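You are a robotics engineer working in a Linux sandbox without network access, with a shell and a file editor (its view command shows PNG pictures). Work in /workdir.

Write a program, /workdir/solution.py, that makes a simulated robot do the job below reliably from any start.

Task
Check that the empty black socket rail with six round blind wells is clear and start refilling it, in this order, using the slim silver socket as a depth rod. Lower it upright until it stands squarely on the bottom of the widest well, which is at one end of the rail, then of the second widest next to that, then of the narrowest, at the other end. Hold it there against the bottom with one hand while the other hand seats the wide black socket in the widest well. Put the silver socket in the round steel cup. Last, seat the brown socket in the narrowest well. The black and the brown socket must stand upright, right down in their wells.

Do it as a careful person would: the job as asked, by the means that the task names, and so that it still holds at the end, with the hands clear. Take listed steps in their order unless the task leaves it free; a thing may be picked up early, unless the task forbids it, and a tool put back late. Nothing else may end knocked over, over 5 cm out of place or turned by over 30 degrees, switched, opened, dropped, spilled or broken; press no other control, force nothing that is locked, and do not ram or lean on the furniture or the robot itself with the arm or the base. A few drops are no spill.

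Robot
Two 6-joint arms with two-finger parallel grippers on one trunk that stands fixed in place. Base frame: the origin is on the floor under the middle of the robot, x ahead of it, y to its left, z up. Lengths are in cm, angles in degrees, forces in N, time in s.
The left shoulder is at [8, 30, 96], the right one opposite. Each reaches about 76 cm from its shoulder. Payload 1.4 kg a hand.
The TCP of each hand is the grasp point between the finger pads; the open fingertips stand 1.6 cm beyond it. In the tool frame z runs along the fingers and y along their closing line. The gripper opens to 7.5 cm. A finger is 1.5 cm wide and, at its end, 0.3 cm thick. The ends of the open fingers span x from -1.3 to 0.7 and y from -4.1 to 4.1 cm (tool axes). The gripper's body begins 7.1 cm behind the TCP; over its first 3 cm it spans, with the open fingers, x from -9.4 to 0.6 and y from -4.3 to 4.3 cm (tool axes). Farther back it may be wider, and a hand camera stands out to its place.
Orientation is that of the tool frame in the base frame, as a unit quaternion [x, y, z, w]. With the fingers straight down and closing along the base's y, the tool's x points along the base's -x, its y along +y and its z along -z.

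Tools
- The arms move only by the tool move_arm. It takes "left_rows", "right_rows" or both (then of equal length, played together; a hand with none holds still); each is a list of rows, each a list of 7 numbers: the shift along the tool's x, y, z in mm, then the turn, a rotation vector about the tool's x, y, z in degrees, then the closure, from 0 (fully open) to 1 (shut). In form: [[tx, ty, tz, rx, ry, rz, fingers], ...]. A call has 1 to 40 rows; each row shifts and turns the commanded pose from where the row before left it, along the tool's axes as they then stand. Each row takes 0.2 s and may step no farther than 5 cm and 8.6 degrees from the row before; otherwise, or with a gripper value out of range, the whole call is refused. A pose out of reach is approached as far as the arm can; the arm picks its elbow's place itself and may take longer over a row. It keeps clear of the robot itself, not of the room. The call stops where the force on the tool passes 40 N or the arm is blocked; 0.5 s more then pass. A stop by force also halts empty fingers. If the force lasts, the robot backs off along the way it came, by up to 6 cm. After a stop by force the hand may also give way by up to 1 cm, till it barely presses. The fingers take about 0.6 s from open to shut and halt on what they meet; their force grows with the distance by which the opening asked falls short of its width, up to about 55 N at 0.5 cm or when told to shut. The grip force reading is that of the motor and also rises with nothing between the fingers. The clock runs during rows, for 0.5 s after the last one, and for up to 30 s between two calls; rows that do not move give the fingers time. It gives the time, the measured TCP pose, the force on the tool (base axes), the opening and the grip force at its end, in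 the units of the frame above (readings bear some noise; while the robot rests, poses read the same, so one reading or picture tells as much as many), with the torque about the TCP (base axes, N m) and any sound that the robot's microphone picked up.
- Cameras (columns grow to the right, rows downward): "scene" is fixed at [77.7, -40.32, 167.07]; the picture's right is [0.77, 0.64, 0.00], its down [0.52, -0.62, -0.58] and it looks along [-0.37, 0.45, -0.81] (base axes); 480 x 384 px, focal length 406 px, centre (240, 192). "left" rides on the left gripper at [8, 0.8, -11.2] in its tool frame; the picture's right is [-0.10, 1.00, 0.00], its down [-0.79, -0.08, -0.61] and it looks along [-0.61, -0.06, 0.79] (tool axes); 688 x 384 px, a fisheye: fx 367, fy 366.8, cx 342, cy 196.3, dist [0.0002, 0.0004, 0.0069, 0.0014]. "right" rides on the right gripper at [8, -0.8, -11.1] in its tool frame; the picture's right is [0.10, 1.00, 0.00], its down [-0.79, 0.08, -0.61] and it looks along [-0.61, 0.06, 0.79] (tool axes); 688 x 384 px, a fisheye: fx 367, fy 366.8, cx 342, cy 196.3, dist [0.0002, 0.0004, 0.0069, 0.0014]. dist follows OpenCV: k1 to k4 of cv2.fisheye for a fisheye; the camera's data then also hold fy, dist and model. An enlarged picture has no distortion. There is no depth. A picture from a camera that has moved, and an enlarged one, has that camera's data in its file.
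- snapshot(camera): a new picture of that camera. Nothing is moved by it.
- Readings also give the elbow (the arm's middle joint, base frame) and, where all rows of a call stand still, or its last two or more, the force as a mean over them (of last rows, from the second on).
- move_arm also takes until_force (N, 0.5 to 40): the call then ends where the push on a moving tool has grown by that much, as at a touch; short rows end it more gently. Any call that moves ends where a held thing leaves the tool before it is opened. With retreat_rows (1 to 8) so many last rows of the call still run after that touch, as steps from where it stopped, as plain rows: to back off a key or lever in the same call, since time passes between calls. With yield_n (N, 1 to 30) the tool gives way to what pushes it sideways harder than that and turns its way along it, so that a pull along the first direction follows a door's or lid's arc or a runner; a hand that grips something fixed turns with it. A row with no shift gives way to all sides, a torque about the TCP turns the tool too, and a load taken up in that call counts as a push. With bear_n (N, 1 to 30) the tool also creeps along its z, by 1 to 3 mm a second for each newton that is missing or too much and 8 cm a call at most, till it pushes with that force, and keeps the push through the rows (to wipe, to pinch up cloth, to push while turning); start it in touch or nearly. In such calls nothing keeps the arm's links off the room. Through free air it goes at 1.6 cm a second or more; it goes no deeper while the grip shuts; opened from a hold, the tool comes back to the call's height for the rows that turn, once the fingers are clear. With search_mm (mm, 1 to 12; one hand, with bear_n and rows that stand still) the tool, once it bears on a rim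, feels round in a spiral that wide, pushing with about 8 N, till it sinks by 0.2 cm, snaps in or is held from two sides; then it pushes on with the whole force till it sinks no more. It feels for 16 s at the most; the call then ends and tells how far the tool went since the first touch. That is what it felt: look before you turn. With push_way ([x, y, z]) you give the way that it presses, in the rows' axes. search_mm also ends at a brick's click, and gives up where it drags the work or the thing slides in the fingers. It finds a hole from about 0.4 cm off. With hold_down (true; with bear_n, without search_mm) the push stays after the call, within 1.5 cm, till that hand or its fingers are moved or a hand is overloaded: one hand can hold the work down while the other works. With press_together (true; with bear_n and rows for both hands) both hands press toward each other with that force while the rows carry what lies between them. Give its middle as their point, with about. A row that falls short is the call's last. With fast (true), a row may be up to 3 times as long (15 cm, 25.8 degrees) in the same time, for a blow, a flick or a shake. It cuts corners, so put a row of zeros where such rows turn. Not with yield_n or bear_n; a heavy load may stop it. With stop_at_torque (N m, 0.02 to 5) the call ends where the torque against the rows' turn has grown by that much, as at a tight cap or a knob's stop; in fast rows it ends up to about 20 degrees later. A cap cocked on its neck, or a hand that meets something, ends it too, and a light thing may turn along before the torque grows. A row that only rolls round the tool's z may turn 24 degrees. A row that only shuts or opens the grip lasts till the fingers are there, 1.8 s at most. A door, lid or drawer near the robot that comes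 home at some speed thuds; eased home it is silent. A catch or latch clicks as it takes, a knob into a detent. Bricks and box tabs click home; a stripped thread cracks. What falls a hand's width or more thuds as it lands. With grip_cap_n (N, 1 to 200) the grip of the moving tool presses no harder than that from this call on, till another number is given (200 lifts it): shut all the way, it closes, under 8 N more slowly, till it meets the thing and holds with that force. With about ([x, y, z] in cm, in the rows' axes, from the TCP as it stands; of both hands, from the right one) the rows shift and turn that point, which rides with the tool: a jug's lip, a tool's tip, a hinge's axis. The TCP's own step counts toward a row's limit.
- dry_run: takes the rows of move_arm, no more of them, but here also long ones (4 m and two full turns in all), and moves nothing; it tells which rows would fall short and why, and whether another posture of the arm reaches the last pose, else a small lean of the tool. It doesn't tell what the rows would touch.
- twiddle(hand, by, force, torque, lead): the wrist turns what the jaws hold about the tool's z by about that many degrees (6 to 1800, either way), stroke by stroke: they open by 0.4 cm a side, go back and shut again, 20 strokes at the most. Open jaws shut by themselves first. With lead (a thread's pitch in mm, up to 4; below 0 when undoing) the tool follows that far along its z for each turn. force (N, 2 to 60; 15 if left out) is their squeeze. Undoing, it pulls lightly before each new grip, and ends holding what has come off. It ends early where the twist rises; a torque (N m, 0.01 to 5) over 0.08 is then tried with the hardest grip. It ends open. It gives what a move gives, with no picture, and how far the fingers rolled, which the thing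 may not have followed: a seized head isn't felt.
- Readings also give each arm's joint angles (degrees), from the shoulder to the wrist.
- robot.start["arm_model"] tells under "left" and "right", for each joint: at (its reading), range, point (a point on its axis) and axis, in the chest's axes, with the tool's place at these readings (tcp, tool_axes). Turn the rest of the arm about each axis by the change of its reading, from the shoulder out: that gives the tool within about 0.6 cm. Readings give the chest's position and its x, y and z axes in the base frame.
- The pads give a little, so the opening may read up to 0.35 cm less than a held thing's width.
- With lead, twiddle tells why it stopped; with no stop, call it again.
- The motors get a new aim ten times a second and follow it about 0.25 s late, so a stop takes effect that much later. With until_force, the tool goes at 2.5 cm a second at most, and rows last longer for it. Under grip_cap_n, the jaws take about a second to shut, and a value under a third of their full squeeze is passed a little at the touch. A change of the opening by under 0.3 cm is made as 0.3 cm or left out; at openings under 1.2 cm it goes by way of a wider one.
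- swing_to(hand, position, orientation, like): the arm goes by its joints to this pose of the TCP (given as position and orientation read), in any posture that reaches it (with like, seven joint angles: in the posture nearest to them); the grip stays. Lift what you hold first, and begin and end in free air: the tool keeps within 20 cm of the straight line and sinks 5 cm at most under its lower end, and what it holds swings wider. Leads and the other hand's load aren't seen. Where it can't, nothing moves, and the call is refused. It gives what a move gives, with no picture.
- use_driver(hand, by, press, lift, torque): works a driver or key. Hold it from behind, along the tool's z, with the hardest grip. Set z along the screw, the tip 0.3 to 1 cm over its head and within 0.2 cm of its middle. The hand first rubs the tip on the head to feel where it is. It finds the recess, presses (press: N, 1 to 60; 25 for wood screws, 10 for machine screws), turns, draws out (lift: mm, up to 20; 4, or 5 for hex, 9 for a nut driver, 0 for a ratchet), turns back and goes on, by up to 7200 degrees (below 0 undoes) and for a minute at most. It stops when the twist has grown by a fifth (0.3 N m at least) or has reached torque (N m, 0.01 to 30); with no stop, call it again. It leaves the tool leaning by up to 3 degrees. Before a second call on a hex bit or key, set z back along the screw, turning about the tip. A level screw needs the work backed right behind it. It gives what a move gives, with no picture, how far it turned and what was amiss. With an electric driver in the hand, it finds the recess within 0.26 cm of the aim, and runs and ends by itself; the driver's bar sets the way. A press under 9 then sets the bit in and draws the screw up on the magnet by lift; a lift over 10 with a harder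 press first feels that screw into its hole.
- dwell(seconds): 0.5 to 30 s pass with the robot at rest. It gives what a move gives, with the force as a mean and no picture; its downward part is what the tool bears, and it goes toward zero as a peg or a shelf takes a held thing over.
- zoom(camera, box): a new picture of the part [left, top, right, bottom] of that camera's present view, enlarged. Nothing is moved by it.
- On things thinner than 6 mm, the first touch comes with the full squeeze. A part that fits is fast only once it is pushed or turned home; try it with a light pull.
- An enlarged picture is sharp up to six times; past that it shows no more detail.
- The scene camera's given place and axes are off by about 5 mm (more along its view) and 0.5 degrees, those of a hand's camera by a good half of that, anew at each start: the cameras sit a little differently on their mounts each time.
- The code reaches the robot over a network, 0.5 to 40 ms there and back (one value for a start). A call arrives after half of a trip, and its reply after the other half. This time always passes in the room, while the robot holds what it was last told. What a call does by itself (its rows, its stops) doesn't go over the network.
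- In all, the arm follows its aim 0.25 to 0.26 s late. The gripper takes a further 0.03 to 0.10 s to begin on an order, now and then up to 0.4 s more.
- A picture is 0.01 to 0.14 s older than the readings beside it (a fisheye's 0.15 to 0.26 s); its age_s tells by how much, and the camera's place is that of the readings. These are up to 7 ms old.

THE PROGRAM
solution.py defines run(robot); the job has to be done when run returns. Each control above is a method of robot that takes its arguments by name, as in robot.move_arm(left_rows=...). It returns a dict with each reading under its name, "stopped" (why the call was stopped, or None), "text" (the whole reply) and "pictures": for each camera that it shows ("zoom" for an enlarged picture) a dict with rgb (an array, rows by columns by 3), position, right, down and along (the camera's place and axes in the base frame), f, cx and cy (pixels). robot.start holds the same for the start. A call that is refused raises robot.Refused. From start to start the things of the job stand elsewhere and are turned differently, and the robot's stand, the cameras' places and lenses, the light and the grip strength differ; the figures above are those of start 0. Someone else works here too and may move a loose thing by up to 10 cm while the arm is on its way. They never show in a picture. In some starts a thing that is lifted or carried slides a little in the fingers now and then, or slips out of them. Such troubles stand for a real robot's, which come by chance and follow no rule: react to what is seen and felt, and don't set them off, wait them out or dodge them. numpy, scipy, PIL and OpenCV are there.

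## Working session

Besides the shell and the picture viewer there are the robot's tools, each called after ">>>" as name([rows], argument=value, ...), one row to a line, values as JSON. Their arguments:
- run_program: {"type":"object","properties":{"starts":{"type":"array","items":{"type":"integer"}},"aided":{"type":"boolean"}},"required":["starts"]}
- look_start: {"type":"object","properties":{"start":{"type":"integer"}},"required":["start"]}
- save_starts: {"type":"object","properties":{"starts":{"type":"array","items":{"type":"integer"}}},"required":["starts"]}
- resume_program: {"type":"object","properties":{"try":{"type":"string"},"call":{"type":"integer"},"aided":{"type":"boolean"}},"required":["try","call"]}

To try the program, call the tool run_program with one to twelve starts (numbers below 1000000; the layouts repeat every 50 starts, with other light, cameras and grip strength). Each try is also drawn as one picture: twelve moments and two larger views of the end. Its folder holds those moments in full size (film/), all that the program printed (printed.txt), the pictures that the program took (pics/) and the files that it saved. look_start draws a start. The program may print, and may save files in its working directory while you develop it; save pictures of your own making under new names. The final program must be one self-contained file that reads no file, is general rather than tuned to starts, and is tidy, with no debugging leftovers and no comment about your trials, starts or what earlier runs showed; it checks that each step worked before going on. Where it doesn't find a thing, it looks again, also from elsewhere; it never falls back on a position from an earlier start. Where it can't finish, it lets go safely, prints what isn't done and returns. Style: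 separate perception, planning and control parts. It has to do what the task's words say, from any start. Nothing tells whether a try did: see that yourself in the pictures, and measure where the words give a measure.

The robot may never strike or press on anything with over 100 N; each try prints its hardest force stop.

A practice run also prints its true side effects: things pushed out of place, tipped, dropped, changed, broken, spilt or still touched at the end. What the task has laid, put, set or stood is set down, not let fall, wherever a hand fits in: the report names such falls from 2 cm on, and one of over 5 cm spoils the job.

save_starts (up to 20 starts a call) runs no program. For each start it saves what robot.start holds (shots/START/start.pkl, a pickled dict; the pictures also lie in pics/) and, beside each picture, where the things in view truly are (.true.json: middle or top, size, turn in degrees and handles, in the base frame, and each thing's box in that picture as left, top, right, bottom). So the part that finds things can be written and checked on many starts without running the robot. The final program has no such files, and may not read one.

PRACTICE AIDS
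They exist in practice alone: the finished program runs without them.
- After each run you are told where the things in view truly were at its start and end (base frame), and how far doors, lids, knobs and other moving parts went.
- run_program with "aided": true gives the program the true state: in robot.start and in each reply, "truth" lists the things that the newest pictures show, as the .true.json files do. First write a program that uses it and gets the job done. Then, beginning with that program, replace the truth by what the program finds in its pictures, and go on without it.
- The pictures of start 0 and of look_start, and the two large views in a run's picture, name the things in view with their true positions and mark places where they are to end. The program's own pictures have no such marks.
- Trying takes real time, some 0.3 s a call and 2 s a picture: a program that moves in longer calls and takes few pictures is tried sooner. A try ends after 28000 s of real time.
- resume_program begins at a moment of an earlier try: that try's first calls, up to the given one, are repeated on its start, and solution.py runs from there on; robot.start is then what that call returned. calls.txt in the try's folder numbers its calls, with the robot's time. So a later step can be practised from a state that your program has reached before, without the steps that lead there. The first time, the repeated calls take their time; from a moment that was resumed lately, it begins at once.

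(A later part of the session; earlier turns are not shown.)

```bash
cd /workdir; cat src/70_hand.py
```

```text
# ======================================================================
# Control: what one hand can do
# ======================================================================

class Hand:
    """An arm with its camera, and the socket that it holds."""

    LEANS = (0, -5, -10)     # from which a socket that is let go on the bench still rights itself
    PRESS = 1.7              # how far the command goes on past the bottom of a well that is sounded

    def __init__(self, robot, side, world):
        self.side, self.world = side, world
        self.arm = Arm(robot, side)
        self.camera = HandCamera(robot, side, self.arm.reading)
        self.held = self.grip = None     # the socket, and a Belief of it in the tool frame
        self.source = self.toll = None   # where it stood, and the planned cost of carrying it

    @property
    def planner(self):
        return Planner(self.arm.reach, self.world, self.arm.as_read, self.arm.other.pose)

    # ----- looking -----

    def view(self, points, margin, subject):
        """A picture of `points`, with all that may hide `subject` marked."""
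        tool = self.arm.pose
        view = self.camera.view(tool, points, margin)
        for part in FINGERS.parts(self.arm.width):
            view.block(tool @ part, 0)
        if self.held and self.held is not subject:
            view.block(tool @ self.grip.pose @ self.held.corners, 0)
        for shape, place in self.world.places.items():
            if shape not in (subject, RAIL) and not (shape is CUP and self.world.in_cup(subject)):
                view.block(place @ shape.corners)
        return view

    def sight(self, shape, focus=None):
        """Correct the hand's pose by where a thing appears that stands at a known place."""
        place = self.world.places[shape]
        points = place @ shape.corners
        if focus is not None:
            points = place @ shape.tops
            points = points[np.linalg.norm(points - focus, axis=1) < 9]
            points = np.vstack([points, points - 2 * UP])
        radius = min(6.5, 0.6 + 3 * np.sqrt(np.trace(self.arm.cov[:3, :3]) / 3))
        belief = Belief(place, self.arm.cov + spread(0.1, 0.3), self.arm.pose.p)
        view, floor = self.view(points, radius, shape), self.world.hidden_below(shape)
        match = follow(view, shape, belief, radius, spread(0.8, 1), 0.1, floor)
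        seen = match.pose
        if shape is not RAIL:       # a round thing doesn't tell how it is turned
            seen = Pose(seen.p, turn_onto(place.axis, seen.axis) @ place.R)
        pose = place @ seen.inverse() @ self.arm.pose
        if match.score < shape.convincing or not self.arm.may_be_at(pose):
            raise Mishap(f"the {shape.name} is not where it was", shape)
        self.arm.correct(pose, match.cov)

    def survey(self, spot, slant, subject):
        """Go and take a picture of the bench round `spot`; None if the hand has no room there."""
        pose = self.planner.lookout(spot, slant)
        if pose is None:
            return None
        self.travel(pose)
        self.arm.open(FINGERS.OPEN)
        return self.view(spot + circle(11, 1), 3, subject)

    def gripping(self):
        return bool(self.held) and abs(self.arm.width - self.held.span(self.grip.pose) + 0.12) < 0.35

    def feel_grip(self):
        if not self.gripping():
            raise Mishap(f"the {self.held.name} is not in the {self.side} hand")

    def check_grip(self, floor=-np.inf):
        """See how the socket sits in the fingers now."""
        self.feel_grip()
        tool, frame = self.arm.pose, np.kron(np.eye(2), self.arm.pose.R)
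        expected = tool @ self.grip.pose
        view = self.view(expected @ self.held.corners, 1.2, self.held)
        belief = Belief(expected, frame @ (self.grip.cov + spread(0.02, 0.3)) @ frame.T, tool @ PINCH)
        match = follow(view, self.held, belief, 0.3, spread((0.4, 0.05, 0.4), (1, 9, 1), tool.R), 0.04, floor)
        if match.score > 0.75 * self.held.convincing:
            self.grip = Belief(tool.inverse() @ match.pose, frame.T @ match.cov @ frame, PINCH)
            self.arm.tip = self.grip.pose.p

    def down_in(self, well, within):
        """Whether a socket is held in a well, with its foot so near to the bottom."""
        off = self.arm.pose @ self.arm.tip - self.world.bottom(well)
        return bool(self.held) and np.hypot(*off[:2]) < 1.2 and abs(off[2]) < within

    def stands_in(self, well):
        """Look whether the held socket is upright on the bottom of a well."""
        self.arm.wait(1.5)
        self.check_grip(BENCH + RAIL.RIM)
        self.sight(RAIL, self.world.bottom(well))
        return self.down_in(well, 0.2) and (self.arm.pose @ self.grip.pose).lean < 3.5

    def look_into(self, well, socket):
        """Look for a socket in a well; tells whether it is there, and whether upright and right down."""
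        seat = Pose(self.world.bottom(well))
        self.sight(RAIL, seat.p)
        view, play = self.view(seat @ socket.corners, 1.8, socket), RAIL.WELLS[well][1] - socket.radius
        down, askew = (
            locate(view, socket, Belief(pose, spread((play, play, 0.4), (lean, lean, 0.1)), pose.p),
                   1.0, BENCH + RAIL.RIM) for pose, lean in ((seat, 3), (seat.shifted(1.2 * UP), 7)))
        match = askew if askew.score > down.score + 0.1 else down
        off, there = match.pose.p - seat.p, match.score > socket.convincing
        home = np.hypot(*off[:2]) < play + 0.3 and -0.4 < off[2] < 0.22 and match.pose.lean < 4
        return there, there and home

    def look_in_rail(self, socket):
        """If a socket has left the hand above the rail, see whether it stands in a well there."""
        self.world.seated.pop(socket, None)
        for well in self.world.wells_round(socket):
            if self.look_into(well, socket)[0]:
                return self.world.seat(socket, well)

    # ----- moving -----

    def withdraw(self, height=ABOVE_ALL):
        """Go up until the fingers, or the foot of what they hold, are so high over the bench."""
        start = self.arm.pose
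        present = (start @ self.arm.tip)[2] - BENCH
        if present < height - 0.4:
            if present < CUP.RIM:       # it may be inside or round something
                self.arm.settle(standoff(start, min(height - present, 3.5)), across=0.6, degrees=4)
            self.arm.settle(standoff(start, height - present), across=0.6, degrees=4, spare=1.2)

    def travel(self, goal):
        """Go to `goal`, or to above it if things ask for that; a socket is carried low."""
        first = last = ABOVE_ALL
        if self.held:
            first, last = self.planner.ramp(self.held, self.grip.pose, self.arm.pose, goal)
        self.withdraw(first)
        wanting = BENCH + last - (goal @ self.arm.tip)[2]
        self.arm.settle(goal.shifted(max(0, wanting) * UP), across=1.0, height=1.0, degrees=5)

    def park(self, swing=0):
        """Fold the arm back, turned `swing` degrees away from the other one."""
        base = self.arm.reach.base
        heading = swing * np.sign(base[1])
        self.travel(Pose(base * LEVEL + yaw(heading) @ (23, 0, BENCH + 17), tool_axes(heading, 25)))

    def get_ready(self):
        """Come up from the pose at the start, park, and check the camera against the open fingers."""
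        self.arm.settle(Pose(self.arm.pose.p * LEVEL + (BENCH + 11) * UP, tool_axes(0, 20)), 1.0, 1.0, 5)
        self.park()
        self.camera.check_mount()

    def back_off(self):
        """Come up clear of things after a mishap, with or without the socket."""
        self.arm.wait(1.0)
        if self.held and not self.gripping():
            self.release()
        height = self.planner.headway(self.held, self.grip.pose, self.arm.pose) if self.held else ABOVE_ALL
        self.withdraw(height)
        self.arm.mistrust()

    def give_up(self):
        """Stand down what the hand holds, in a free spot or else where it is, and get clear."""
        with suppress(Mishap):
            self.back_off()
            if self.held:
                self.set_aside()
        with suppress(Mishap):
            if self.held:
                self.let_down()
            self.park()

    # ----- handling -----

    def pick(self, socket, plan):
        """Go to a socket by eye, close the fingers on it and lift it; `plan` gives the grasp."""
        place, grasp = self.world.places[socket], plan()
        if grasp is None:
            raise Mishap(f"the {self.side} hand has no way to take the {socket.name}")
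        self.arm.cov = self.arm.cov + spread((1, 1, 0.3), 0.5)
        self.travel(standoff(grasp, 9))
        if not self.camera.checked:
            self.arm.open(FINGERS.OPEN)
            self.camera.check_mount()
        self.sight(socket)
        grasp = plan() or grasp
        if self.planner.slack(grasp) < LEAST_SLACK:
            raise Mishap(f"the {socket.name} is out of the {self.side} hand's reach")
        self.arm.open(socket.span(grasp.inverse() @ place) + PLAY)
        for height in (5, 2.9):
            self.arm.settle(standoff(grasp, height), across=0.25)
            self.sight(socket)
        for height in (0.8, 0, 0):
            self.arm.settle(standoff(grasp, height), across=0.12, height=0.25, degrees=1.5)
            self.sight(socket)
        if np.linalg.norm(self.arm.miss(grasp)[0]) > 0.6:
            raise Mishap(f"the {self.side} hand did not get round the {socket.name}")
        self.held, self.source, self.toll = socket, self.world.take(socket).p, 0.0
        self.grip = Belief(self.arm.pose.inverse() @ place, spread(0.15, 2.5), PINCH)
        self.arm.open(0)
        self.grip = self.grip._replace(pose=self.arm.pose.inverse() @ place)
        self.arm.tip = self.grip.pose.p
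        self.feel_grip()
        self.arm.rise(2.2)
        self.check_grip()
        return grasp.inverse() @ place

    def take(self, socket, errands):
        """Take up a socket in a way that suits the berths in `errands`."""
        grip = self.pick(socket, lambda: self.planner.grasp(socket, self.world.places[socket], errands)[1])
        self.toll = self.planner.toll(socket, grip, errands)

    def fingertip(self):
        """Height of the fingertips over the foot of the held socket."""
        return (self.grip.pose.inverse() @ FINGERTIP)[2]

    def fetch(self, socket, errands):
        """Get a socket in hand; stand it down and take it anew if it has slid too far."""
        for _ in range(3):
            if self.held:
                toll = self.planner.toll(socket, self.grip.pose, errands)
                if socket.height - self.fingertip() > 1.0 and toll < 1.3 * self.toll + 0.7:
                    return
                self.set_aside()
            self.take(socket, errands)

    def approach(self, berths, landmark, rim):
        """Bring the held socket over the best of `berths`, to just above height `rim`."""
        _, berth, slant = self.planner.delivery(self.held, self.grip.pose, berths)
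        if berth is None:
            raise Mishap(f"the {self.side} hand can't bring the {self.held.name} to its place")

        def goal(height):
            """The tool pose with the socket's foot at this height over the bench."""
            pose = self.planner.holding(self.grip.pose, berth, slant)
            return standoff(pose, BENCH + height - berth.foot[2])

        def look():
            self.check_grip()
            if landmark:
                self.sight(landmark, berth.foot if landmark is RAIL else None)

        if landmark or np.hypot(*self.arm.miss(goal(0))[0][:2]) > 1.5:
            self.arm.cov = self.arm.cov + spread((0.7, 0.7, 0.2), 0.5)
            self.travel(goal(rim + 2.2))
            look()
        self.arm.settle(goal(rim + 2.2), across=0.25)
        look()
        return berth, goal

    def lower_into(self, well, press, lean=0):
        """Lower the held socket into a well until it, or the fingers, bear on the rail."""
        socket = self.held
        berth, goal = self.approach(self.planner.in_well(well, lean), RAIL, RAIL.RIM)
        room = RAIL.WELLS[well][1] - socket.radius
        outward = self.arm.reach.outward(berth.foot)
        depth = RAIL.RIM - RAIL.FLOOR
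        for nudge in (-0.15, -0.15, -0.3, 0, -0.2, 0.15):      # a hand splays outward as it presses
            for _ in range(3):
                above = goal(RAIL.RIM + 0.9).shifted(nudge * outward)
                self.arm.settle(above, across=max(0.07, 0.35 * room), height=0.45, degrees=1.3)
                self.check_grip()
                self.sight(RAIL, berth.foot)
                shift, swing = self.arm.miss(goal(RAIL.RIM + 0.9).shifted(nudge * outward))
                if np.hypot(*shift[:2]) < max(0.12, 0.5 * room) and np.degrees(np.linalg.norm(swing)) < 2:
                    break
            if np.hypot(*shift[:2]) > room + 0.5:
                raise Mishap(f"the {self.side} hand can't bring the {socket.name} over the well")
            bottom = goal(RAIL.FLOOR).shifted(nudge * outward)
            if self.arm.sink(bottom, 1.0, depth, depth - 0.6) < depth - 0.6:
                touch = max(0, depth - self.fingertip())
                if self.arm.sink(bottom, press, touch) > touch + 0.45:
                    raise Mishap(f"the {socket.name} sticks in the well")
                return self.feel_grip()
            self.arm.rise(1.5)
        raise Mishap(f"the {socket.name} does not go into the well")

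    def release(self):
        """Let go of the socket where it stands."""
        self.arm.ease()
        socket, self.held, self.arm.tip = self.held, None, PINCH
        self.world.put(socket, socket.resting(self.arm.pose @ self.grip.pose))
        self.arm.open(max(self.arm.width, socket.span(self.grip.pose)) + 1.2)

    def let_down(self):
        """Lower the socket, just as it is held, until it bears on something, and let go."""
        pose = self.arm.pose
        lowest = (pose @ self.grip.pose @ self.held.corners)[:, 2].min()
        self.arm.sink(pose.shifted((BENCH - lowest) * UP), 0.7, 0.8, -2.5)
        self.release()

    def sound(self, well):
        """Stand the silver socket on the bottom of a well and stay there, pressing on it."""
        self.lower_into(well, self.PRESS, lean=-self.arm.NOD)     # the hand tips back as it presses
        if not self.stands_in(well):
            raise Mishap("the silver socket does not stand squarely on the bottom of the well")

    def keeps_down(self, well):
        """Whether the socket is still pressed onto a well's bottom; renews a push that a stop took off."""
        if not self.down_in(well, 0.8):
            return False
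        if not self.arm.load.any():
            self.sight(RAIL, self.world.bottom(well))
            aim = self.world.bottom(well) - 0.15 * self.arm.reach.outward(self.arm.pose.p)
            self.arm.sink(self.arm.pose.shifted(aim - self.arm.pose @ self.arm.tip), self.PRESS)
        return self.stands_in(well)

    def seat(self, well):
        """Put the held socket down in a well."""
        socket = self.held
        self.lower_into(well, 0.5)
        self.release()
        self.world.seat(socket, well)
        self.arm.rise(3.5)
        if not self.look_into(well, socket)[1]:
            raise Mishap(f"the {socket.name} does not stand right down in its well")

    def stand(self, berths):
        """Stand the held socket on the bench."""
        socket = self.held
        goal = self.approach(berths, None, 0)[1]
        if self.arm.sink(goal(0), 0.7, 0.3, -2.5) > 1.2:
            raise Mishap(f"something is in the way of the {socket.name}")
        self.feel_grip()
        self.release()
        self.arm.rise(3)
        self.sight(socket)

    def set_aside(self):
        """Stand the held socket in a free spot; if it isn't held for that, lay it down."""
        berths = self.planner.on_bench(self.held, self.source, self.LEANS)
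        if self.planner.toll(self.held, self.grip.pose, [berths]) < np.inf:
            return self.stand(berths)
        self.let_down()
        raise Mishap(f"the {self.side} hand had to lay its socket down")

    def stand_up(self, socket):
        """Stand a fallen socket up, or else lay it so that this becomes possible."""
        place = self.world.places[socket]
        errands = [self.planner.on_bench(socket, place.p, self.LEANS)]
        if self.planner.grasp(socket, place, errands)[0] < 8:
            self.take(socket, errands)
            self.withdraw()
            return self.set_aside()
        poses = self.planner.shunt(socket, place)
        self.pick(socket, lambda: poses and poses[0])
        self.travel(poses[1])
        self.let_down()

    def put_in_cup(self):
        socket = self.held
        berth, goal = self.approach(self.planner.in_cup(), CUP, CUP.RIM)
        self.arm.settle(goal(CUP.RIM + 0.5), across=0.2)
        self.sight(CUP)
        self.arm.settle(goal(berth.foot[2] - BENCH + 1.5), across=0.2)
        self.arm.sink(goal(berth.foot[2] - BENCH), 0.7, 0.2, 0.1 if berth.drop else -1.5)
        self.feel_grip()
        off = self.arm.pose @ self.arm.tip - berth.foot
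        if np.hypot(*off[:2]) > 1.2 or off[2] > 1.2:
            raise Mishap(f"the {socket.name} does not get down into the cup")
        self.release()
        self.withdraw(ABOVE_ALL + 2.5)
        self.sight(CUP if berth.lean or berth.drop else socket)      # it may have tipped out of sight
```

```bash
cd /workdir; cat src/80_job.py
```

```text
# ======================================================================
# The job
# ======================================================================

class Job:
    """The steps of the job, each tried again after a mishap and a new look round."""

    TRIES = 8

    def __init__(self, robot):
        self.robot, self.world = robot, World()
        left, right = self.hands = [Hand(robot, side, self.world) for side in ("left", "right")]
        left.arm.other, right.arm.other = right.arm, left.arm
        self.filler, self.holder = left, right
        self.first_scene = None
        self.loose = [RAIL, CUP, BLACK, BROWN, SILVER]      # things that have to be kept track of
        self.to_do = [("find the things", self.prepare),
                      ("sound the widest well", lambda: self.sound(WIDEST)),
                      ("sound the second widest well", lambda: self.sound(SECOND)),
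                      ("sound the narrowest well", self.sound_narrowest),
                      ("seat the black socket while the silver one is held down", self.seat_black),
                      ("put the silver socket in the cup", self.put_away),
                      ("seat the brown socket", self.seat_brown)]

    # ----- looking round -----

    def lookouts(self, hand, shape):
        """Pictures by a hand's camera: of where a thing was last, then of the hand's side of the bench."""
        side = hand.arm.reach.base[1]
        spots = [((x, share * side, BENCH), 0) for x, share in ((46, 0.5), (62, 0.5), (52, 0), (66, -0.2))]
        if shape in self.world.places:
            spots = [(self.world.places[shape].p, slant) for slant in (0, 30, -30)] + spots
        for spot, slant in spots:
            view = hand.survey(np.array(spot), slant, shape)
            if view:
                yield view, HAND_DOUBT, [shape]

    def viewpoints(self, hands, missing, scene):
        """Ever new pictures for as long as things are `missing`, and what to look for in each."""
        yield scene, SCENE_DOUBT, self.loose
        for hand in hands:
            if hand.held:
                hand.set_aside()
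            for shape in list(missing):
                for lookout in self.lookouts(hand, shape):
                    yield lookout
                    if shape not in missing:
                        break
            hand.park()
        for swing in (0, 50):
            for hand in hands:
                hand.park(swing)
            yield scene_view(self.robot), SCENE_DOUBT, self.loose

    def look_round(self, hands, needed, scene, handled=None):
        """Find the loose things anew, first in the picture `scene`, until those `needed` are seen."""
        settled = [hand.held for hand in self.hands] + list(self.world.seated)
        missing = [shape for shape in self.loose if shape in needed and shape not in settled]
        for view, doubt, shapes in self.viewpoints(hands, missing, scene):
            for shape in shapes:
                earlier = self.first_scene if shape is handled else None
                place = None if shape in settled else find(view, shape, doubt, earlier)
                if place:
                    self.world.put(shape, place)
                    missing[:] = [other for other in missing if other is not shape]
                if place or shape is RAIL and shape in self.world.places:     # lest it be taken for a socket
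                    view.block(self.world.places[shape] @ shape.corners, None if shape is CUP else 0)
            if not missing:
                return
        raise Mishap("not to be seen: " + ", ".join(shape.name for shape in missing), *missing)

    def recover(self, hand, socket, lost):
        """After a mishap: get clear, see where things are, and stand `socket` up if it has fallen."""
        hand.back_off()
        if socket in self.loose and RAIL not in lost:
            hand.look_in_rail(socket)
        for _ in range(5):
            needed = [shape for shape in lost + [socket] if not self.world.in_cup(shape)]
            self.look_round([hand], needed, scene_view(self.robot), socket)
            if self.world.in_cup(socket) or not self.world.places.get(socket, Pose()).lying:
                return
            hand.park()
            hand.stand_up(socket)
            hand.park()
        raise Mishap(f"the {socket.name} can't be stood up")

    def attempt(self, hand, socket, action):
        """Carry out `action`, in which `hand` works with `socket`; after a mishap, look and try again."""
        lost = None
        for left in reversed(range(self.TRIES)):
            try:
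                if lost is not None:
                    self.recover(hand, socket, lost)
                return action()
            except Mishap as mishap:
                print(f"Mishap: {mishap}.")
                lost = mishap.lost
                if not left:
                    raise

    # ----- steps -----

    def prepare(self):
        for hand in self.hands:
            self.attempt(hand, None, hand.get_ready)
        scene = self.first_scene = scene_view(self.robot)
        self.look_round(self.hands, self.loose, scene)
        for shape, place in self.world.places.items():
            scene.block(place @ shape.corners, 0)
        self.world.clutter = clutter(scene)
        self.world.front = min(place.p[0] for place in self.world.places.values())
        if self.world.bottom(WIDEST)[1] < self.world.bottom(NARROWEST)[1]:
            self.holder, self.filler = self.hands
        self.attempt(self.holder, None, self.holder.park)

    def sound(self, well):
        hand = self.filler

        def action():
            hand.fetch(SILVER, [hand.planner.in_well(WIDEST), hand.planner.in_well(SECOND)])
            hand.sound(well)
        self.attempt(hand, SILVER, action)

    def holder_errands(self):
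        return [self.holder.planner.in_well(NARROWEST), self.holder.planner.in_cup()]

    def hand_over(self):
        """Stand the silver socket where the other hand can take it."""
        def cost(foot):
            return min(20, self.holder.planner.grasp(SILVER, Pose(foot), self.holder_errands())[0])

        hand = self.filler
        if hand.held or cost(self.world.places[SILVER].p) == 20:
            hand.fetch(SILVER, [])
            berths = hand.planner.on_bench(SILVER, hand.source * (1, 0.5, 1))[:6]
            hand.stand([berth._replace(cost=berth.cost + cost(berth.foot)) for berth in berths])
        hand.park()

    def hold(self):
        """See to it that the silver socket is held against the bottom of the narrowest well."""
        hand = self.holder
        if not hand.keeps_down(NARROWEST):
            hand.fetch(SILVER, self.holder_errands())
            hand.sound(NARROWEST)

    def sound_narrowest(self):
        self.attempt(self.filler, SILVER, self.hand_over)
        self.attempt(self.holder, SILVER, self.hold)

    def seat(self, hand, socket, well, beforehand=None):
        def action():
            if self.world.seated.get(socket) == well and hand.look_into(well, socket)[1]:
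                return
            hand.fetch(socket, [hand.planner.in_well(well)])
            if beforehand:
                beforehand()
            hand.seat(well)
        self.attempt(hand, socket, action)
        self.loose.remove(socket)
        self.attempt(hand, None, hand.park)

    def seat_black(self):
        self.seat(self.filler, BLACK, WIDEST, lambda: self.attempt(self.holder, SILVER, self.hold))

    def put_away(self):
        hand = self.holder

        def action():
            if not self.world.in_cup(SILVER):
                hand.fetch(SILVER, [hand.planner.in_cup()])
                hand.put_in_cup()
        self.attempt(hand, SILVER, action)
        self.loose.remove(SILVER)

    def seat_brown(self):
        self.seat(self.holder, BROWN, NARROWEST)

    def work(self):
        while self.to_do:
            self.to_do[0][1]()
            del self.to_do[0]


def run(robot):
    job = Job(robot)
    try:
        job.work()
    except (Mishap, robot.Refused, np.linalg.LinAlgError) as failure:
        for hand in job.hands:
            hand.give_up()
        print(f"Gave up ({failure}). Not done: " + "; ".join(name for name, _ in job.to_do) + ".")
```

```bash
cd /workdir; cat src/10_geometry.py src/20_shapes.py
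```

```text
# ======================================================================
# Geometry
# ======================================================================

UP = np.array([0.0, 0.0, 1.0])
LEVEL = np.array([1.0, 1.0, 0.0])


def unit(v):
    return np.asarray(v, float) / (np.linalg.norm(v) + 1e-12)


def turn(v):
    """Rotation matrix of a rotation vector (radians)."""
    return cv2.Rodrigues(np.asarray(v, float))[0]


def yaw(degrees):
    return turn(np.radians(degrees) * UP)


def heading_of(v):
    return np.degrees(np.arctan2(v[1], v[0]))


def turn_vector(R):
    return Rotation.from_matrix(R).as_rotvec()


def turn_onto(a, b):
    """The least rotation that takes direction a to direction b."""
    axis = np.cross(unit(a), unit(b))
    return turn(unit(axis) * np.arctan2(np.linalg.norm(axis), unit(a) @ unit(b)))


def degrees_between(a, b):
    return np.degrees(np.arccos(np.clip(unit(a) @ unit(b), -1, 1)))


class Pose:
    """A rigid placement; `a @ b` composes poses or carries points."""

    def __init__(self, p=(0, 0, 0), R=np.eye(3)):
        self.p, self.R = np.array(p, float), np.array(R, float)

    def __matmul__(self, other):
        if isinstance(other, Pose):
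            return Pose(self.R @ other.p + self.p, self.R @ other.R)
        return np.asarray(other, float) @ self.R.T + self.p

    @property
    def axis(self):
        return self.R[:, 2]

    @property
    def lean(self):
        return degrees_between(self.axis, UP)

    @property
    def lying(self):
        return self.lean > 50

    def inverse(self):
        return Pose(-self.R.T @ self.p, self.R.T)

    def shifted(self, by):
        return Pose(self.p + by, self.R)

    def turned(self, R, about):
        return Pose(about + R @ (self.p - about), R @ self.R)

    def towards(self, other, share):
        swing = turn_vector(other.R @ self.R.T)
        return Pose(self.p + share * (other.p - self.p), turn(share * swing) @ self.R)

    def gap(self, other):
        """Distance (cm) and angle (degrees) to another pose."""
        return (np.linalg.norm(other.p - self.p),
                np.degrees(np.linalg.norm(turn_vector(other.R @ self.R.T))))


def spread(shift, angle, axes=np.eye(3)):
    """Covariance of a pose from standard deviations (cm, degrees) along `axes`."""
    deviation = np.r_[np.broadcast_to(shift, 3), np.radians(np.broadcast_to(angle, 3))]
    frame = np.kron(np.eye(2), axes)
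    return frame @ np.diag(deviation ** 2) @ frame.T


def circle(radius, height, count=16):
    angle = np.linspace(0, 2 * np.pi, count, endpoint=False)
    return np.c_[radius * np.cos(angle), radius * np.sin(angle), np.full(count, height)]


def grid(*axes):
    return np.array(list(product(*axes)), float)


# ======================================================================
# Perception: what the things look like
# ======================================================================
# A shape's frame lies in the middle of its foot, z up. edges(eye) samples the edges seen
# from `eye`, one row each: place, direction, outward side, sign and weight. Sign 1 means
# that the outward side is the brighter one, 0 that it may be either.

ON_ITS_SIDE = turn([0, np.pi / 2, 0])


class Shape:
    grain = 0.1          # finest detail that a search for it uses
    convincing = 0.42    # least score at which a fit of it is believed where it is expected
    unmistakable = 0.57  # and in a search of the whole work area
    ways = [Pose()]      # how it may stand on a spot
    fallen = []          # and how it may lie there
    repeats = ()         # shifts after which it looks much the same

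    def resting(self, pose):
        """The pose near this one in which it rests on the bench."""
        axis, height = (pose.axis * LEVEL, self.radius) if self.fallen and pose.lying else (UP, 0)
        return Pose(pose.p * LEVEL + (BENCH + height) * UP, turn_onto(pose.axis, axis) @ pose.R)


def straight(a, b, outward, count, sign, weight):
    a, b = np.asarray(a, float), np.asarray(b, float)
    share = (np.arange(count)[:, None] + 0.5) / count
    return np.hstack([a + share * (b - a),
                      np.tile(np.r_[unit(b - a), outward, sign, weight], (count, 1))])


def curved(centre, radius, bearing, half_angle, outward, count, sign, weight):
    """Samples of a level arc; `outward` None is away from its centre."""
    angle = bearing + half_angle * (2 * np.arange(count) + 1 - count) / count
    radial = np.c_[np.cos(angle), np.sin(angle), 0 * angle]
    outward = radial if outward is None else np.tile(outward, (count, 1))
    return np.hstack([centre + radius * radial, np.cross(UP, radial), outward,
                      np.tile([sign, weight], (count, 1))])


def flanks(eye, radius, low, high, count, sign, weight):
    """The two straight outlines of an upright cylinder."""
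    bearing = np.arctan2(eye[1], eye[0])
    half = np.arccos(min(1.0, radius / np.hypot(*eye[:2])))
    sides = [np.array([np.cos(a), np.sin(a), 0]) for a in (bearing - half, bearing + half)]
    return np.vstack([straight(radius * s + low * UP, radius * s + high * UP, s, count, sign, weight)
                      for s in sides])


class Socket(Shape):
    """A socket: a dark bore in each end, a band round its middle and a groove near its foot."""

    def __init__(self, name, radius, height, bores, groove, dark, bite, convincing=Shape.convincing):
        self.name, self.radius, self.height, self.convincing = name, radius, height, convincing
        self.bores, self.groove, self.sign = bores, groove, int(dark)
        self.bite = bite     # how far the fingers reach down from its top
        self.tops = self.corners = np.vstack([circle(radius, height), circle(radius, 0)])
        self.fallen = [Pose(R=yaw(angle)) @ Pose((-height / 2, 0, radius), ON_ITS_SIDE)
                       for angle in range(0, 360, 15)]
        self.end_for_end = Pose(height * UP, turn([np.pi, 0, 0]))

    def span(self, grip):
        """Its size between the fingers, when it has the pose `grip` in the tool frame."""
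        return self.height if abs(grip.axis[1]) > 0.7 else 2 * self.radius

    def edges(self, eye):
        near = np.arctan2(eye[1], eye[0])
        far = near + np.pi
        r, h = self.radius, self.height

        def arc(height, radius, bearing, outward, sign, weight):
            return curved(height * UP, radius, bearing, 1.25, outward, 16, sign, weight)

        rows = [flanks(eye, r, 0.1, h - 0.15, 28, self.sign, 1),
                arc(0.0, r - 0.015, near if eye[2] > 0 else far, -UP, self.sign, 1),
                arc(h - 0.02, r - 0.06, far if eye[2] > h else near, UP, self.sign, 1),
                arc(h - 0.09, r, near, UP, 0, 0.6),
                arc(h / 2 + 0.05, r, near, UP, 0, 0.5),
                arc(h / 2 - 0.09, r, near, UP, 0, 0.5),
                arc(self.groove + 0.04, r, near, UP, 1, 0.5),
                arc(self.groove - 0.04, r, near, -UP, 1, 0.5)]
        for bore, level, beyond in zip(self.bores, (h - 0.08, 0), (eye[2] - h, -eye[2])):
            if beyond > 0.2 * np.hypot(*eye[:2]):
                rows.append(curved(level * UP, bore, near, np.pi, None, 24, 1, 0.5 if self.sign else 1.5))
        return np.vstack(rows)


class Rail(Shape):
    """The rail; its x runs from the narrowest well to the widest."""

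    name = "socket rail"
    grain = 0.25
    ways = [Pose(R=yaw(angle)) for angle in range(0, 360, 6)]
    repeats = ((-3.3, 0, 0), (3.3, 0, 0))
    FLOOR, RIM = 0.4, 2.23
    WELLS = ((8.008, 1.709), (4.365, 1.584), (0.917, 1.522),
             (-2.401, 1.459), (-5.527, 1.334), (-8.465, 1.275))     # place along it, radius
    corners = grid((-10.05, 10.05), (-2.05, 2.05), (0, RIM))
    tops = grid(np.linspace(-10, 10, 21), (-2, 0, 2), (RIM,))

    def bottom(self, well):
        return np.array([self.WELLS[well][0], 0, self.FLOOR])

    def edges(self, eye):
        signs = np.array([(1, 1, 1), (-1, 1, 1), (-1, -1, 1), (1, -1, 1)])
        faces = np.array([(0, 1, 0), (-1, 0, 0), (0, -1, 0), (1, 0, 0)])
        top, foot = signs * (10.044, 2.032, 2.111), signs * (9.935, 1.977, -0.05)
        facing = np.sum(faces * (eye - top), 1) > 0
        rows = [curved(np.array([along, 0, self.RIM]), radius, 0, np.pi, None, 32, 1, 0.7)
                for along, radius in self.WELLS]
        for k, face in enumerate(faces):
            ends, long = [k, (k + 1) % 4], k % 2 == 0
            count = 60 if long else 12
            if facing[k]:
                rows.append(straight(*foot[ends], face - UP, count, 1, 0.6))
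                rows.append(straight(*top[ends], face, count, 0, 0.5))
            else:
                rows.append(straight(*top[ends], face + UP, count, 1, 1 if long else 0.2))
            if facing[k] != facing[k - 1]:
                rows.append(straight(top[k] - 1.6 * UP, top[k], face + faces[k - 1], 10, 1, 1.5))
        return np.vstack(rows)


class Cup(Shape):
    name = "steel cup"
    grain, convincing, unmistakable = 0.2, 0.38, 0.48
    FLOOR, RIM, RADIUS = 0.25, 5.0, 5.0
    tops = circle(4.92, RIM, 60)
    corners = np.vstack([circle(5, 0), circle(5, RIM)])

    def edges(self, eye):
        near = np.arctan2(eye[1], eye[0])
        return np.vstack([curved(4.91 * UP, 4.99, near + np.pi, 1.45, None, 50, 1, 1),
                          curved(4.96 * UP, 4.844, near, 1.5, None, 50, 1, 1),
                          curved(0.03 * UP, 4.79, near, 1.1, -UP, 40, 0, 0.5),
                          flanks(eye, 4.96, 0.4, 4.7, 16, 0, 0.7)])


class Fingers(Shape):
    """The gripper, in the tool frame; edges() are those of the fully open fingers."""

    OPEN = 7.5
    corners = grid((-3, 0.6), (-4.4, 4.4), (-1.5, 1.6))

    def edges(self, eye):
        rows = []
        for side in (-1, 1):
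            inner, flip = np.array([0, side * self.OPEN / 2, 0]), np.array([1, side, 1])
            for a, b, outward, count, weight in (
                    ((0.6, 0.3, 1.35), (0.6, 0.63, -0.5), (0, 1, 0), 20, 1),
                    ((-0.93, 0.03, 1.35), (-3.02, 0.03, -1.5), (0, -1, 0), 20, 1),
                    ((0.6, 0.08, 1.54), (0.6, 0.18, 1.54), (1, 0, 1), 3, 2)):
                rows.append(straight(inner + flip * a, inner + flip * b, flip * outward, count, 1, weight))
        return np.vstack(rows)

    @staticmethod
    def parts(width):
        """Corners of the convex parts that a hand's camera sees."""
        tip = [(0.6, 0, 1.6), (0.6, 0.27, 1.6), (-0.8, 0, 1.6),
               (0.6, 0, -0.8), (0.6, 0.7, -0.8), (-2.5, 0, -0.8)]
        root = tip[3:] + [(0.6, 0, -7), (0.6, 2.6, -4.5), (0.6, 2.6, -7), (-6.5, 0, -7)]
        fingers = [(np.array(part) + (0, width / 2, 0)) * (1, side, 1)
                   for part in (tip, root) for side in (-1, 1)]
        return fingers + [grid((-9.4, 0.6), (-4.5, 4.5), (-7.1, -10))]


SILVER = Socket("silver socket", 0.77, 5.0, (0.414, 0.33), 0.95, dark=False, bite=2.1)
BLACK = Socket("black socket", 1.593, 3.0, (1.107, 0.52), 0.5, dark=True, bite=1.9)
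BROWN = Socket("brown socket", 1.15, 4.0, (0.726, 0.52), 0.76, dark=True, bite=1.9, convincing=0.35)
RAIL, CUP, FINGERS = Rail(), Cup(), Fingers()
WIDEST, SECOND, NARROWEST = 0, 1, 5
```

```bash
cd /workdir; cat src/30_view.py src/40_camera.py; cat dev/x22.py; cat dev/sum.sh
```

```text
# ======================================================================
# Perception: fitting shapes to pictures
# ======================================================================

Contour = namedtuple("Contour", "points pixels normals sign weight share")
Hint = namedtuple("Hint", "response pose")
Belief = namedtuple("Belief", "pose cov pivot")     # cov: of a shift, and a turn about pivot
Match = namedtuple("Match", "pose cov score share merit")

EVIDENCE = 150.0      # as how many independent edge points a whole outline counts


class View:
    """An undistorted picture, the place of its camera and what blocks its sight."""

    def __init__(self, picture, pose):
        self.pose, self.f, self.rgb = pose, picture["f"], picture["rgb"]
        self.centre = np.array([picture["cx"], picture["cy"]]) - 0.5
        self.gray = self.rgb @ np.float32([0, 0.3, 0.7])      # brown and bench differ most in blue
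        self.size = np.array(self.gray.shape[::-1])
        self.blocked_beyond = np.full(self.gray.shape, np.inf, np.float32)
        self.pyramid = {}

    def project(self, points):
        local = self.pose.inverse() @ points
        depth = np.maximum(local[..., 2], 0.1)
        return self.centre + self.f * local[..., :2] / depth[..., None], depth

    def pixels_per_cm(self, point):
        return self.f / self.project(point)[1]

    def sees(self, points):
        pixels, depth = self.project(points)
        seen = (pixels > 4).all(1) & (pixels < self.size - 5).all(1) & (depth > 1)
        column, row = pixels[seen].round().astype(int).T
        seen[seen] = depth[seen] < self.blocked_beyond[row, column]
        return seen

    def onto_bench(self, shape, pose):
        """The pose slid along the line of sight until the shape rests on the bench."""
        sight = pose.p - self.pose.p
        return pose.shifted(sight * (shape.resting(pose).p - pose.p)[2] / sight[2])

    def block(self, corners, depth=None):
        """Mark the hull of `corners` as hiding all that lies beyond `depth`."""
        pixels, depths = self.project(corners)
        if depths.min() < 1:
            return
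        hull = cv2.convexHull(np.clip(pixels, -9000, 9000).round().astype(np.int32))
        mask = cv2.fillConvexPoly(np.zeros(self.gray.shape, np.uint8), hull, 1)
        cv2.polylines(mask, [hull], True, 1, int(4 + 0.1 * self.f / depths.mean()))
        depth = depths.mean() if depth is None else depth
        self.blocked_beyond[mask > 0] = np.minimum(self.blocked_beyond[mask > 0], depth)
        self.pyramid = {}

    def changes_since(self, earlier):
        """A copy in which all is blocked that looks as it did in an earlier picture."""
        ratio = cv2.GaussianBlur(np.log((self.gray + 20) / (earlier.gray + 20)), (0, 0), 1.5)
        changed = cv2.dilate(np.uint8(abs(ratio - np.median(ratio)) > 0.15), np.ones((15, 15)))
        view = copy(self)
        view.blocked_beyond, view.pyramid = np.where(changed, self.blocked_beyond, 0), {}
        return view

    def contour(self, shape, pose, floor=None):
        """A shape's edge samples in the picture; with `floor`, only those seen above it."""
        rows = shape.edges(pose.inverse() @ self.pose.p)
        points = pose @ rows[:, :3]
        pixels = self.project(points)[0]
        along, outward = (self.project(points + 0.01 * rows[:, k:k + 3] @ pose.R.T)[0] - pixels
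                          for k in (3, 6))
        normals = along[:, ::-1] * [-1, 1] / (np.linalg.norm(along, axis=1)[:, None] + 1e-12)
        normals[np.sum(normals * outward, 1) < 0] *= -1
        keep = np.ones(len(rows), bool) if floor is None else self.sees(points) & (points[:, 2] > floor)
        weight = rows[keep, 10] / rows[:, 10].sum()
        return Contour(points[keep], pixels[keep], normals[keep], rows[keep, 9], weight, weight.sum())

    def slopes(self, step):
        """Edge directions, with and without sign, in a copy `step` times smaller."""
        if step not in self.pyramid:
            small = cv2.resize(np.log(self.gray + 20), None, fx=1 / step, fy=1 / step,
                               interpolation=cv2.INTER_AREA)
            small = cv2.GaussianBlur(small, (0, 0), 0.9)
            x, y = cv2.Sobel(small, -1, 1, 0) / 8, cv2.Sobel(small, -1, 0, 1) / 8
            x, y = np.array([x, y]) / (np.hypot(x, y) + 0.015)
            free = cv2.resize(np.float32(self.blocked_beyond > 0), small.shape[::-1])
            self.pyramid[step] = np.dstack([x, y, x * x - y * y, 2 * x * y]) * free[..., None]
        return self.pyramid[step]

    def edges_near(self, contour, reach):
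        """Offsets along each sample's normal, and strengths, of its four best edges."""
        steps = np.arange(-reach - 4, reach + 5)
        sideways = contour.normals[:, ::-1] * [1, -1]
        across = contour.pixels[:, None] + contour.normals[:, None] * steps[:, None]
        strip = np.mean([cv2.remap(self.gray, np.float32(across + k * sideways[:, None]), None,
                                   cv2.INTER_LINEAR, borderMode=cv2.BORDER_REPLICATE)
                         for k in range(-3, 4)], 0)
        level = gaussian_filter1d(strip, 1.0, axis=1)[:, 4:-4]
        slope = gaussian_filter1d(strip, 1.0, axis=1, order=1)
        slope = np.where(contour.sign[:, None] == 0, abs(slope), slope)
        before, here, after = slope[:, 3:-5], slope[:, 4:-4], slope[:, 5:-3]
        peak = (here > before) & (here >= after) & (here > 0)
        bend = np.minimum(before - 2 * here + after, -1e-6)
        offsets = steps[4:-4] + peak * 0.5 * (before - after) / bend
        contrast = peak * here / (0.7 + 0.012 * level)
        best = np.argsort(-contrast, axis=1)[:, :4]
        contrast = np.take_along_axis(contrast, best, 1)
        strength = contrast ** 2 / (1 + contrast ** 2) * (0.7 + 0.15 * np.log1p(contrast))
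        return np.take_along_axis(offsets, best, 1), strength

    def sensitivity(self, contour, pivot):
        """Pixels along each normal per unit of shift, and of turn about `pivot`."""
        depth = self.project(contour.points)[1]
        radial = np.sum(contour.normals * (contour.pixels - self.centre), 1)
        per_shift = np.c_[self.f * contour.normals, -radial] / depth[:, None] @ self.pose.R.T
        return np.hstack([per_shift, np.cross(contour.points - pivot, per_shift)])


def slide(view, shape, pose, radius):
    """Slide a shape's outline over the picture near `pose`; returns the two best, distinct Hints."""
    scale = view.pixels_per_cm(pose.p)
    step = 2 ** max(0, round(2 * np.log2(shape.grain * scale)) / 2)
    field, contour = view.slopes(step), view.contour(shape, pose)
    cells = np.round((contour.pixels + 0.5) / step - 0.5).astype(int)
    first, size, room = cells.min(0), np.ptp(cells, axis=0) + 1, int(radius * scale / step) + 1
    if size.max() > 600:
        return []
    x, y = contour.normals.T
    plain = 1 - 0.7 * contour.sign
    stencil = np.zeros((size[1], size[0], 4), np.float32)
    np.add.at(stencil, tuple((cells - first).T[::-1]), contour.weight[:, None] * np.c_[
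        x * contour.sign, y * contour.sign, (x * x - y * y) * plain, 2 * x * y * plain])
    patch = cv2.warpAffine(field, np.c_[np.eye(2), room - first], tuple(map(int, size + 2 * room)),
                           flags=cv2.INTER_NEAREST)
    responses, hints = cv2.matchTemplate(patch, stencil, cv2.TM_CCORR), []
    for _ in range(2):
        _, response, _, spot = cv2.minMaxLoc(responses)
        shift = view.pose.R[:, :2] @ (np.array(spot) - room) * step / scale
        hints.append(Hint(response, pose.shifted(shift)))
        cv2.circle(responses, spot, int(1.5 * scale / step), -1, -1)
    return hints


def shortlist(view, hints, count):
    """The poses of the best hints, but no more than three for any one spot in the picture."""
    poses = []
    for _, pose in sorted(hints, key=lambda hint: -hint.response):
        gaps = [np.linalg.norm(view.project(other.p)[0] - view.project(pose.p)[0]) for other in poses]
        if np.sum(np.less(gaps, 1.5 * view.pixels_per_cm(pose.p))) < 3:
            poses.append(pose)
        if len(poses) == count:
            break
    return poses


def refine(view, shape, belief, pose, floor=-np.inf, trials=32):
    """Draw a shape's edges from `pose` onto those of the picture, within what `belief` allows."""
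    prior = np.linalg.inv(belief.cov)
    random = np.random.default_rng(0)
    scale = view.pixels_per_cm(pose.p)
    noise = 0.6 + 0.008 * scale
    for reach in (int(4 + 3 * shape.grain * scale), int(4 + 0.1 * scale), int(3 + 0.03 * scale)):
        contour = view.contour(shape, pose, floor)
        if contour.share < 0.12:
            return Match(pose, belief.cov, 0.0, 0.0, -np.inf)
        pivot = pose @ (belief.pose.inverse() @ belief.pivot)
        strayed = np.r_[pivot - belief.pivot, turn_vector(pose.R @ belief.pose.R.T)]
        offsets, strengths = view.edges_near(contour, reach)
        J = view.sensitivity(contour, pivot)
        scatter = np.linalg.inv((J.T * contour.weight) @ J / (reach / 2.5) ** 2 + prior)
        steps = random.standard_normal((trials, 6)) @ np.linalg.cholesky(scatter).T
        steps[0] = 0
        for width in np.geomspace(max(noise, reach / 4), noise, 7):
            closeness = 1 / (1 + ((offsets - (steps @ J.T)[..., None]) / width) ** 2)
            pick = (strengths * closeness).argmax(2)[..., None]
            trust = np.take_along_axis(strengths * closeness ** 2, pick, 2)[..., 0]
            trust *= EVIDENCE * contour.weight / width ** 2
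            aims = np.take_along_axis(offsets[None], pick, 2)[..., 0]
            information = (J.T * trust[:, None]) @ J + prior
            steps = np.linalg.solve(information, ((trust * aims) @ J - prior @ strayed)[..., None])[..., 0]
        misses = offsets - (steps @ J.T)[..., None]
        support = (strengths / (1 + (misses / noise) ** 2)).max(2) @ contour.weight
        merit = support - np.sum((steps + strayed) @ prior * (steps + strayed), 1) / EVIDENCE
        best = merit.argmax()
        pose = pose.turned(turn(steps[best, 3:]), pivot).shifted(steps[best, :3])
    return Match(pose, np.linalg.inv(information[best]), support[best] / contour.share,
                 contour.share, merit[best])


def locate(view, shape, belief, radius, floor=-np.inf):
    """The best fit of a shape within about `radius` of where it is believed to be."""
    def best_of(poses):
        return max((refine(view, shape, belief, pose, floor) for pose in poses), key=lambda m: m.merit)

    def farther(pose, by):
        return pose.shifted(by * unit(pose.p - view.pose.p))

    samples = np.random.default_rng(0).standard_normal((16, 6)) @ np.linalg.cholesky(belief.cov).T
    guesses = [farther(belief.pose.turned(turn(sample[3:]), belief.pose.p), sample[:3] @ view.pose.axis)
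               for sample in samples * np.linspace(0, 1, len(samples))[:, None] ** 0.5]
    hints = [hint for guess in guesses for hint in slide(view, shape, guess, radius)]
    match = best_of([belief.pose] + shortlist(view, hints, 9 if radius > 2 else 4))
    if radius > 2:      # its distance is the least certain part
        guesses = [farther(Pose(match.pose.p, R), share * radius)
                   for R in (match.pose.R, belief.pose.R) for share in np.linspace(-0.6, 0.6, 9)]
        match = best_of([match.pose] + [hint.pose for guess in guesses
                                        for hint in slide(view, shape, guess, 1.5)[:1]])
    for pose in [match.pose.shifted(match.pose.R @ shift) for shift in shape.repeats]:
        rival = refine(view, shape, belief._replace(pose=pose), pose, floor)
        if rival.score > match.score + 0.06 and rival.share > 0.25:
            match = rival
    return match


def follow(view, shape, belief, radius, jolt, margin, floor):
    """Fit a shape where it is expected, unless a fit that allows for a `jolt` is better by `margin`."""
    calm = locate(view, shape, belief, radius, floor)
    jolted = locate(view, shape, belief._replace(cov=belief.cov + jolt), radius + 1.2, floor)
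    return jolted if min(jolted.merit - calm.merit, jolted.score - calm.score) > margin else calm


def search(view, shape, ways, doubt):
    """Fits of a shape that rests in one of `ways` anywhere in the work area."""
    spacing = (5 + 30 * shape.grain) * np.clip((view.pose.p[2] - BENCH) / 70, 0.4, 1)
    spots = grid(*(np.arange(low + spacing / 2, high, spacing) for low, high in WORK_AREA), (BENCH,))
    spots = spots[(abs(view.project(spots)[0] / view.size - 0.5) < 0.6).all(1)]
    hints = [hint for spot, way in product(spots, ways)
             for hint in slide(view, shape, way.shifted(spot), 0.7 * spacing)]
    poses = [view.onto_bench(shape, pose) for pose in shortlist(view, hints, 10)]
    poses += [pose @ shape.end_for_end for pose in poses if pose.lying]
    doubt = doubt + spread((1, 1, 0.1), (0.1, 0.1, 4))
    return [locate(view, shape, Belief(pose, doubt, pose.p), 1.0) for pose in poses]


def groove_credit(view, shape, pose):
    """What a socket's fit gains if a dark line runs where its groove should be."""
    if not isinstance(shape, Socket):
        return 0.0
    eye = pose.inverse() @ view.pose.p
    arcs = [curved(height * UP, shape.radius, np.arctan2(eye[1], eye[0]), 0.8, UP, 60, 0, 0)[:, :3]
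            for height in shape.groove + np.linspace(-0.3, 0.3, 31)]
    strip = cv2.remap(view.gray, np.float32(view.project(pose @ arcs)[0]), None, cv2.INTER_LINEAR)
    profile = np.log(strip + 8).mean(1)
    return np.clip(np.max(np.minimum(profile[:-10], profile[10:]) - profile[5:-5]) / 2, 0, 0.15)


def find(view, shape, doubt, earlier=None):
    """Where a shape stands, if it is to be seen; `doubt` is the covariance of the camera's own pose.

    Given an `earlier` picture of the scene, a socket is also sought lying on its side.
    """
    near_by = view.pose.p[2] - BENCH < 50       # then a thing's size tells its distance
    matches = search(view, shape, shape.ways, doubt)
    if earlier:
        fallen = search(view if near_by else view.changes_since(earlier), shape, shape.fallen, doubt)
        matches += [match for match in fallen if not near_by or match.pose.p[2] < BENCH + shape.radius + 2]
    rated = [(match, groove_credit(view, shape, match.pose)) for match in matches if match.share > 0.5]
    best, credit = max(rated, key=lambda pair: pair[0].merit + pair[1], default=(None, 0))
    if best is None or best.score + credit < shape.unmistakable:
        return None
    return shape.resting(best.pose if near_by else view.onto_bench(shape, best.pose))


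def clutter(view):
    """Tops of whatever may stand where the picture does not show bare bench."""
    spots = grid(*(np.arange(low - 6, high, 1.0) for low, high in WORK_AREA), (BENCH,))
    spots = spots[view.sees(spots)]
    column, row = view.project(spots)[0].round().astype(int).T
    colour = cv2.blur(view.rgb, (5, 5))[row, column] + 1.0
    warmth, light = np.log(colour[:, 0] / colour[:, 2]), colour.sum(1)
    lit = light > np.median(light)
    odd = (abs(warmth - np.median(warmth[lit])) > 0.2) | (light < 0.3 * np.median(light[lit]))
    return spots[odd] + 3.5 * UP


# ======================================================================
# Perception: taking pictures
# ======================================================================

SCENE_DOUBT = spread(0.8, 0.6)      # how well the scene camera's pose is known
HAND_DOUBT = spread(1.8, 3.0)       # and that of a hand's camera, before it has seen anything


def camera_pose(picture):
    axes = np.column_stack([picture["right"], picture["down"], picture["along"]])
    return Pose(picture["position"], Rotation.from_matrix(axes).as_matrix())


def scene_view(robot, tiles=4):
    """The scene camera's picture of the work area, put together from enlarged parts."""
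    whole = robot.start["pictures"]["scene"]
    pose, (height, width) = camera_pose(whole), whole["rgb"].shape[:2]
    spots = grid(*(np.arange(low, high, 2.0) for low, high in WORK_AREA), (BENCH, BENCH + 5))
    size = np.array([width, height]) // tiles
    needed = {tuple(cell) for cell in (View(whole, pose).project(spots)[0] // size).astype(int)}
    rgb = cv2.resize(whole["rgb"], None, fx=tiles, fy=tiles)
    for column, row in sorted(needed & set(product(range(tiles), repeat=2))):
        box = np.r_[size * (column, row), size * (column + 1, row + 1)].tolist()
        part = robot.zoom(camera="scene", box=box)["pictures"]["zoom"]["rgb"]
        rgb[row * height:(row + 1) * height, column * width:(column + 1) * width] = part
    return View({"rgb": rgb, **{key: tiles * whole[key] for key in ("f", "cx", "cy")}}, pose)


class HandCamera:
    """The fisheye camera on a hand; `mount` is its pose in the tool frame."""

    def __init__(self, robot, side, tool):
        self.robot, self.side = robot, side
        self.lens = robot.start["pictures"][side]
        self.mount = tool.inverse() @ camera_pose(self.lens)
        self.checked = False

    def view(self, tool, points, margin):
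        """An enlarged picture that takes in `points` and `margin` cm round them."""
        pose = tool @ self.mount
        local = pose.inverse() @ points
        across = np.linalg.norm(local[:, :2], axis=1)[:, None] + 1e-9
        pixels = self.lens["f"] * local[:, :2] / across * np.arctan2(across, local[:, 2:])
        pixels += (self.lens["cx"], self.lens["cy"])
        room = self.lens["f"] * margin / np.linalg.norm(local, axis=1).min()
        size = np.array(self.lens["rgb"].shape[1::-1])
        low = np.clip(pixels.min(0) - room, (100, 0), size - (160, 60))
        high = np.clip(pixels.max(0) + room, low + 60, size - (100, 0))
        reply = self.robot.zoom(camera=self.side, box=np.r_[low, high].astype(int).tolist())
        return View(reply["pictures"]["zoom"], pose)

    def check_mount(self):
        """Correct the mount by where the fully open fingers appear."""
        view = self.view(Pose(), FINGERS.corners, 0.6)
        match = locate(view, FINGERS, Belief(Pose(), spread(0.3, 0.3), np.zeros(3)), 0.8)
        if match.score > 0.6:
            self.mount, self.checked = match.pose.inverse() @ self.mount, True




def _topple(job, hand, socket, rng):
    def action():
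        hand.fetch(socket, [hand.planner.on_bench(socket, job.world.places[socket].p if socket in job.world.places else hand.source, (0,))])
    job.attempt(hand, socket, action)
    place = hand.arm.pose @ hand.grip.pose
    out = hand.arm.reach.outward(place.p)
    ax = yaw(rng.choice([-90, 90, 180, -135, 135] if place.p[0] > 47 else [-60, 60, -40, 40])) @ np.cross(UP, out)
    ang = {SILVER: 22, BROWN: 42, BLACK: 58}[socket]
    goal = hand.arm.pose.turned(turn(np.radians(ang) * ax), place.p)
    goal = goal.shifted((BENCH + socket.radius * 0.8 + 0.5 - place.p[2]) * UP)
    with suppress(Mishap):
        hand.arm.settle(goal.shifted(2 * UP), 1, 1, 6)
        hand.arm.settle(goal, 1, 0.4, 6)
    hand.release(); hand.arm.open(7.5); hand.arm.wait(2)
    hand.arm.robot.zoom(camera='scene', box=[0, 0, 480, 384])
    _p('TOPPLED', socket.name, _S['truth'].get(_N[socket.name]))
def _run(robot):
    job = Job(robot); job.prepare()
    rng = np.random.default_rng(int(abs(job.world.places[RAIL].p[0]) * 1000))
    for hand, socket in ((job.filler, SILVER), (job.holder, BROWN), (job.filler, BLACK)):
        try:
            _topple(job, hand, socket, rng)
        except Mishap as m:
            print('topple failed', m); continue
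        for k in range(2):
            try:
                job.recover(hand, socket, []); break
            except Mishap as m:
                print('recover:', m)
        hand.park()
        hand.arm.robot.zoom(camera='scene', box=[0, 0, 480, 384])
        _p('RESULT', socket.name, *_true(socket)); print('RESULT', socket.name, *_true(socket))
#!/bin/bash
# short summary of runs
for r in "$@"; do echo "== $r"; grep -E "MISHAP|!!|FAIL|EXC|Error|END (sound|seat|put)" $r/trace.txt | sed -E 's/ (silver|black|brown) socket \[[^]]*\]//; s/  +/ /g' | cut -c1-150; done
```

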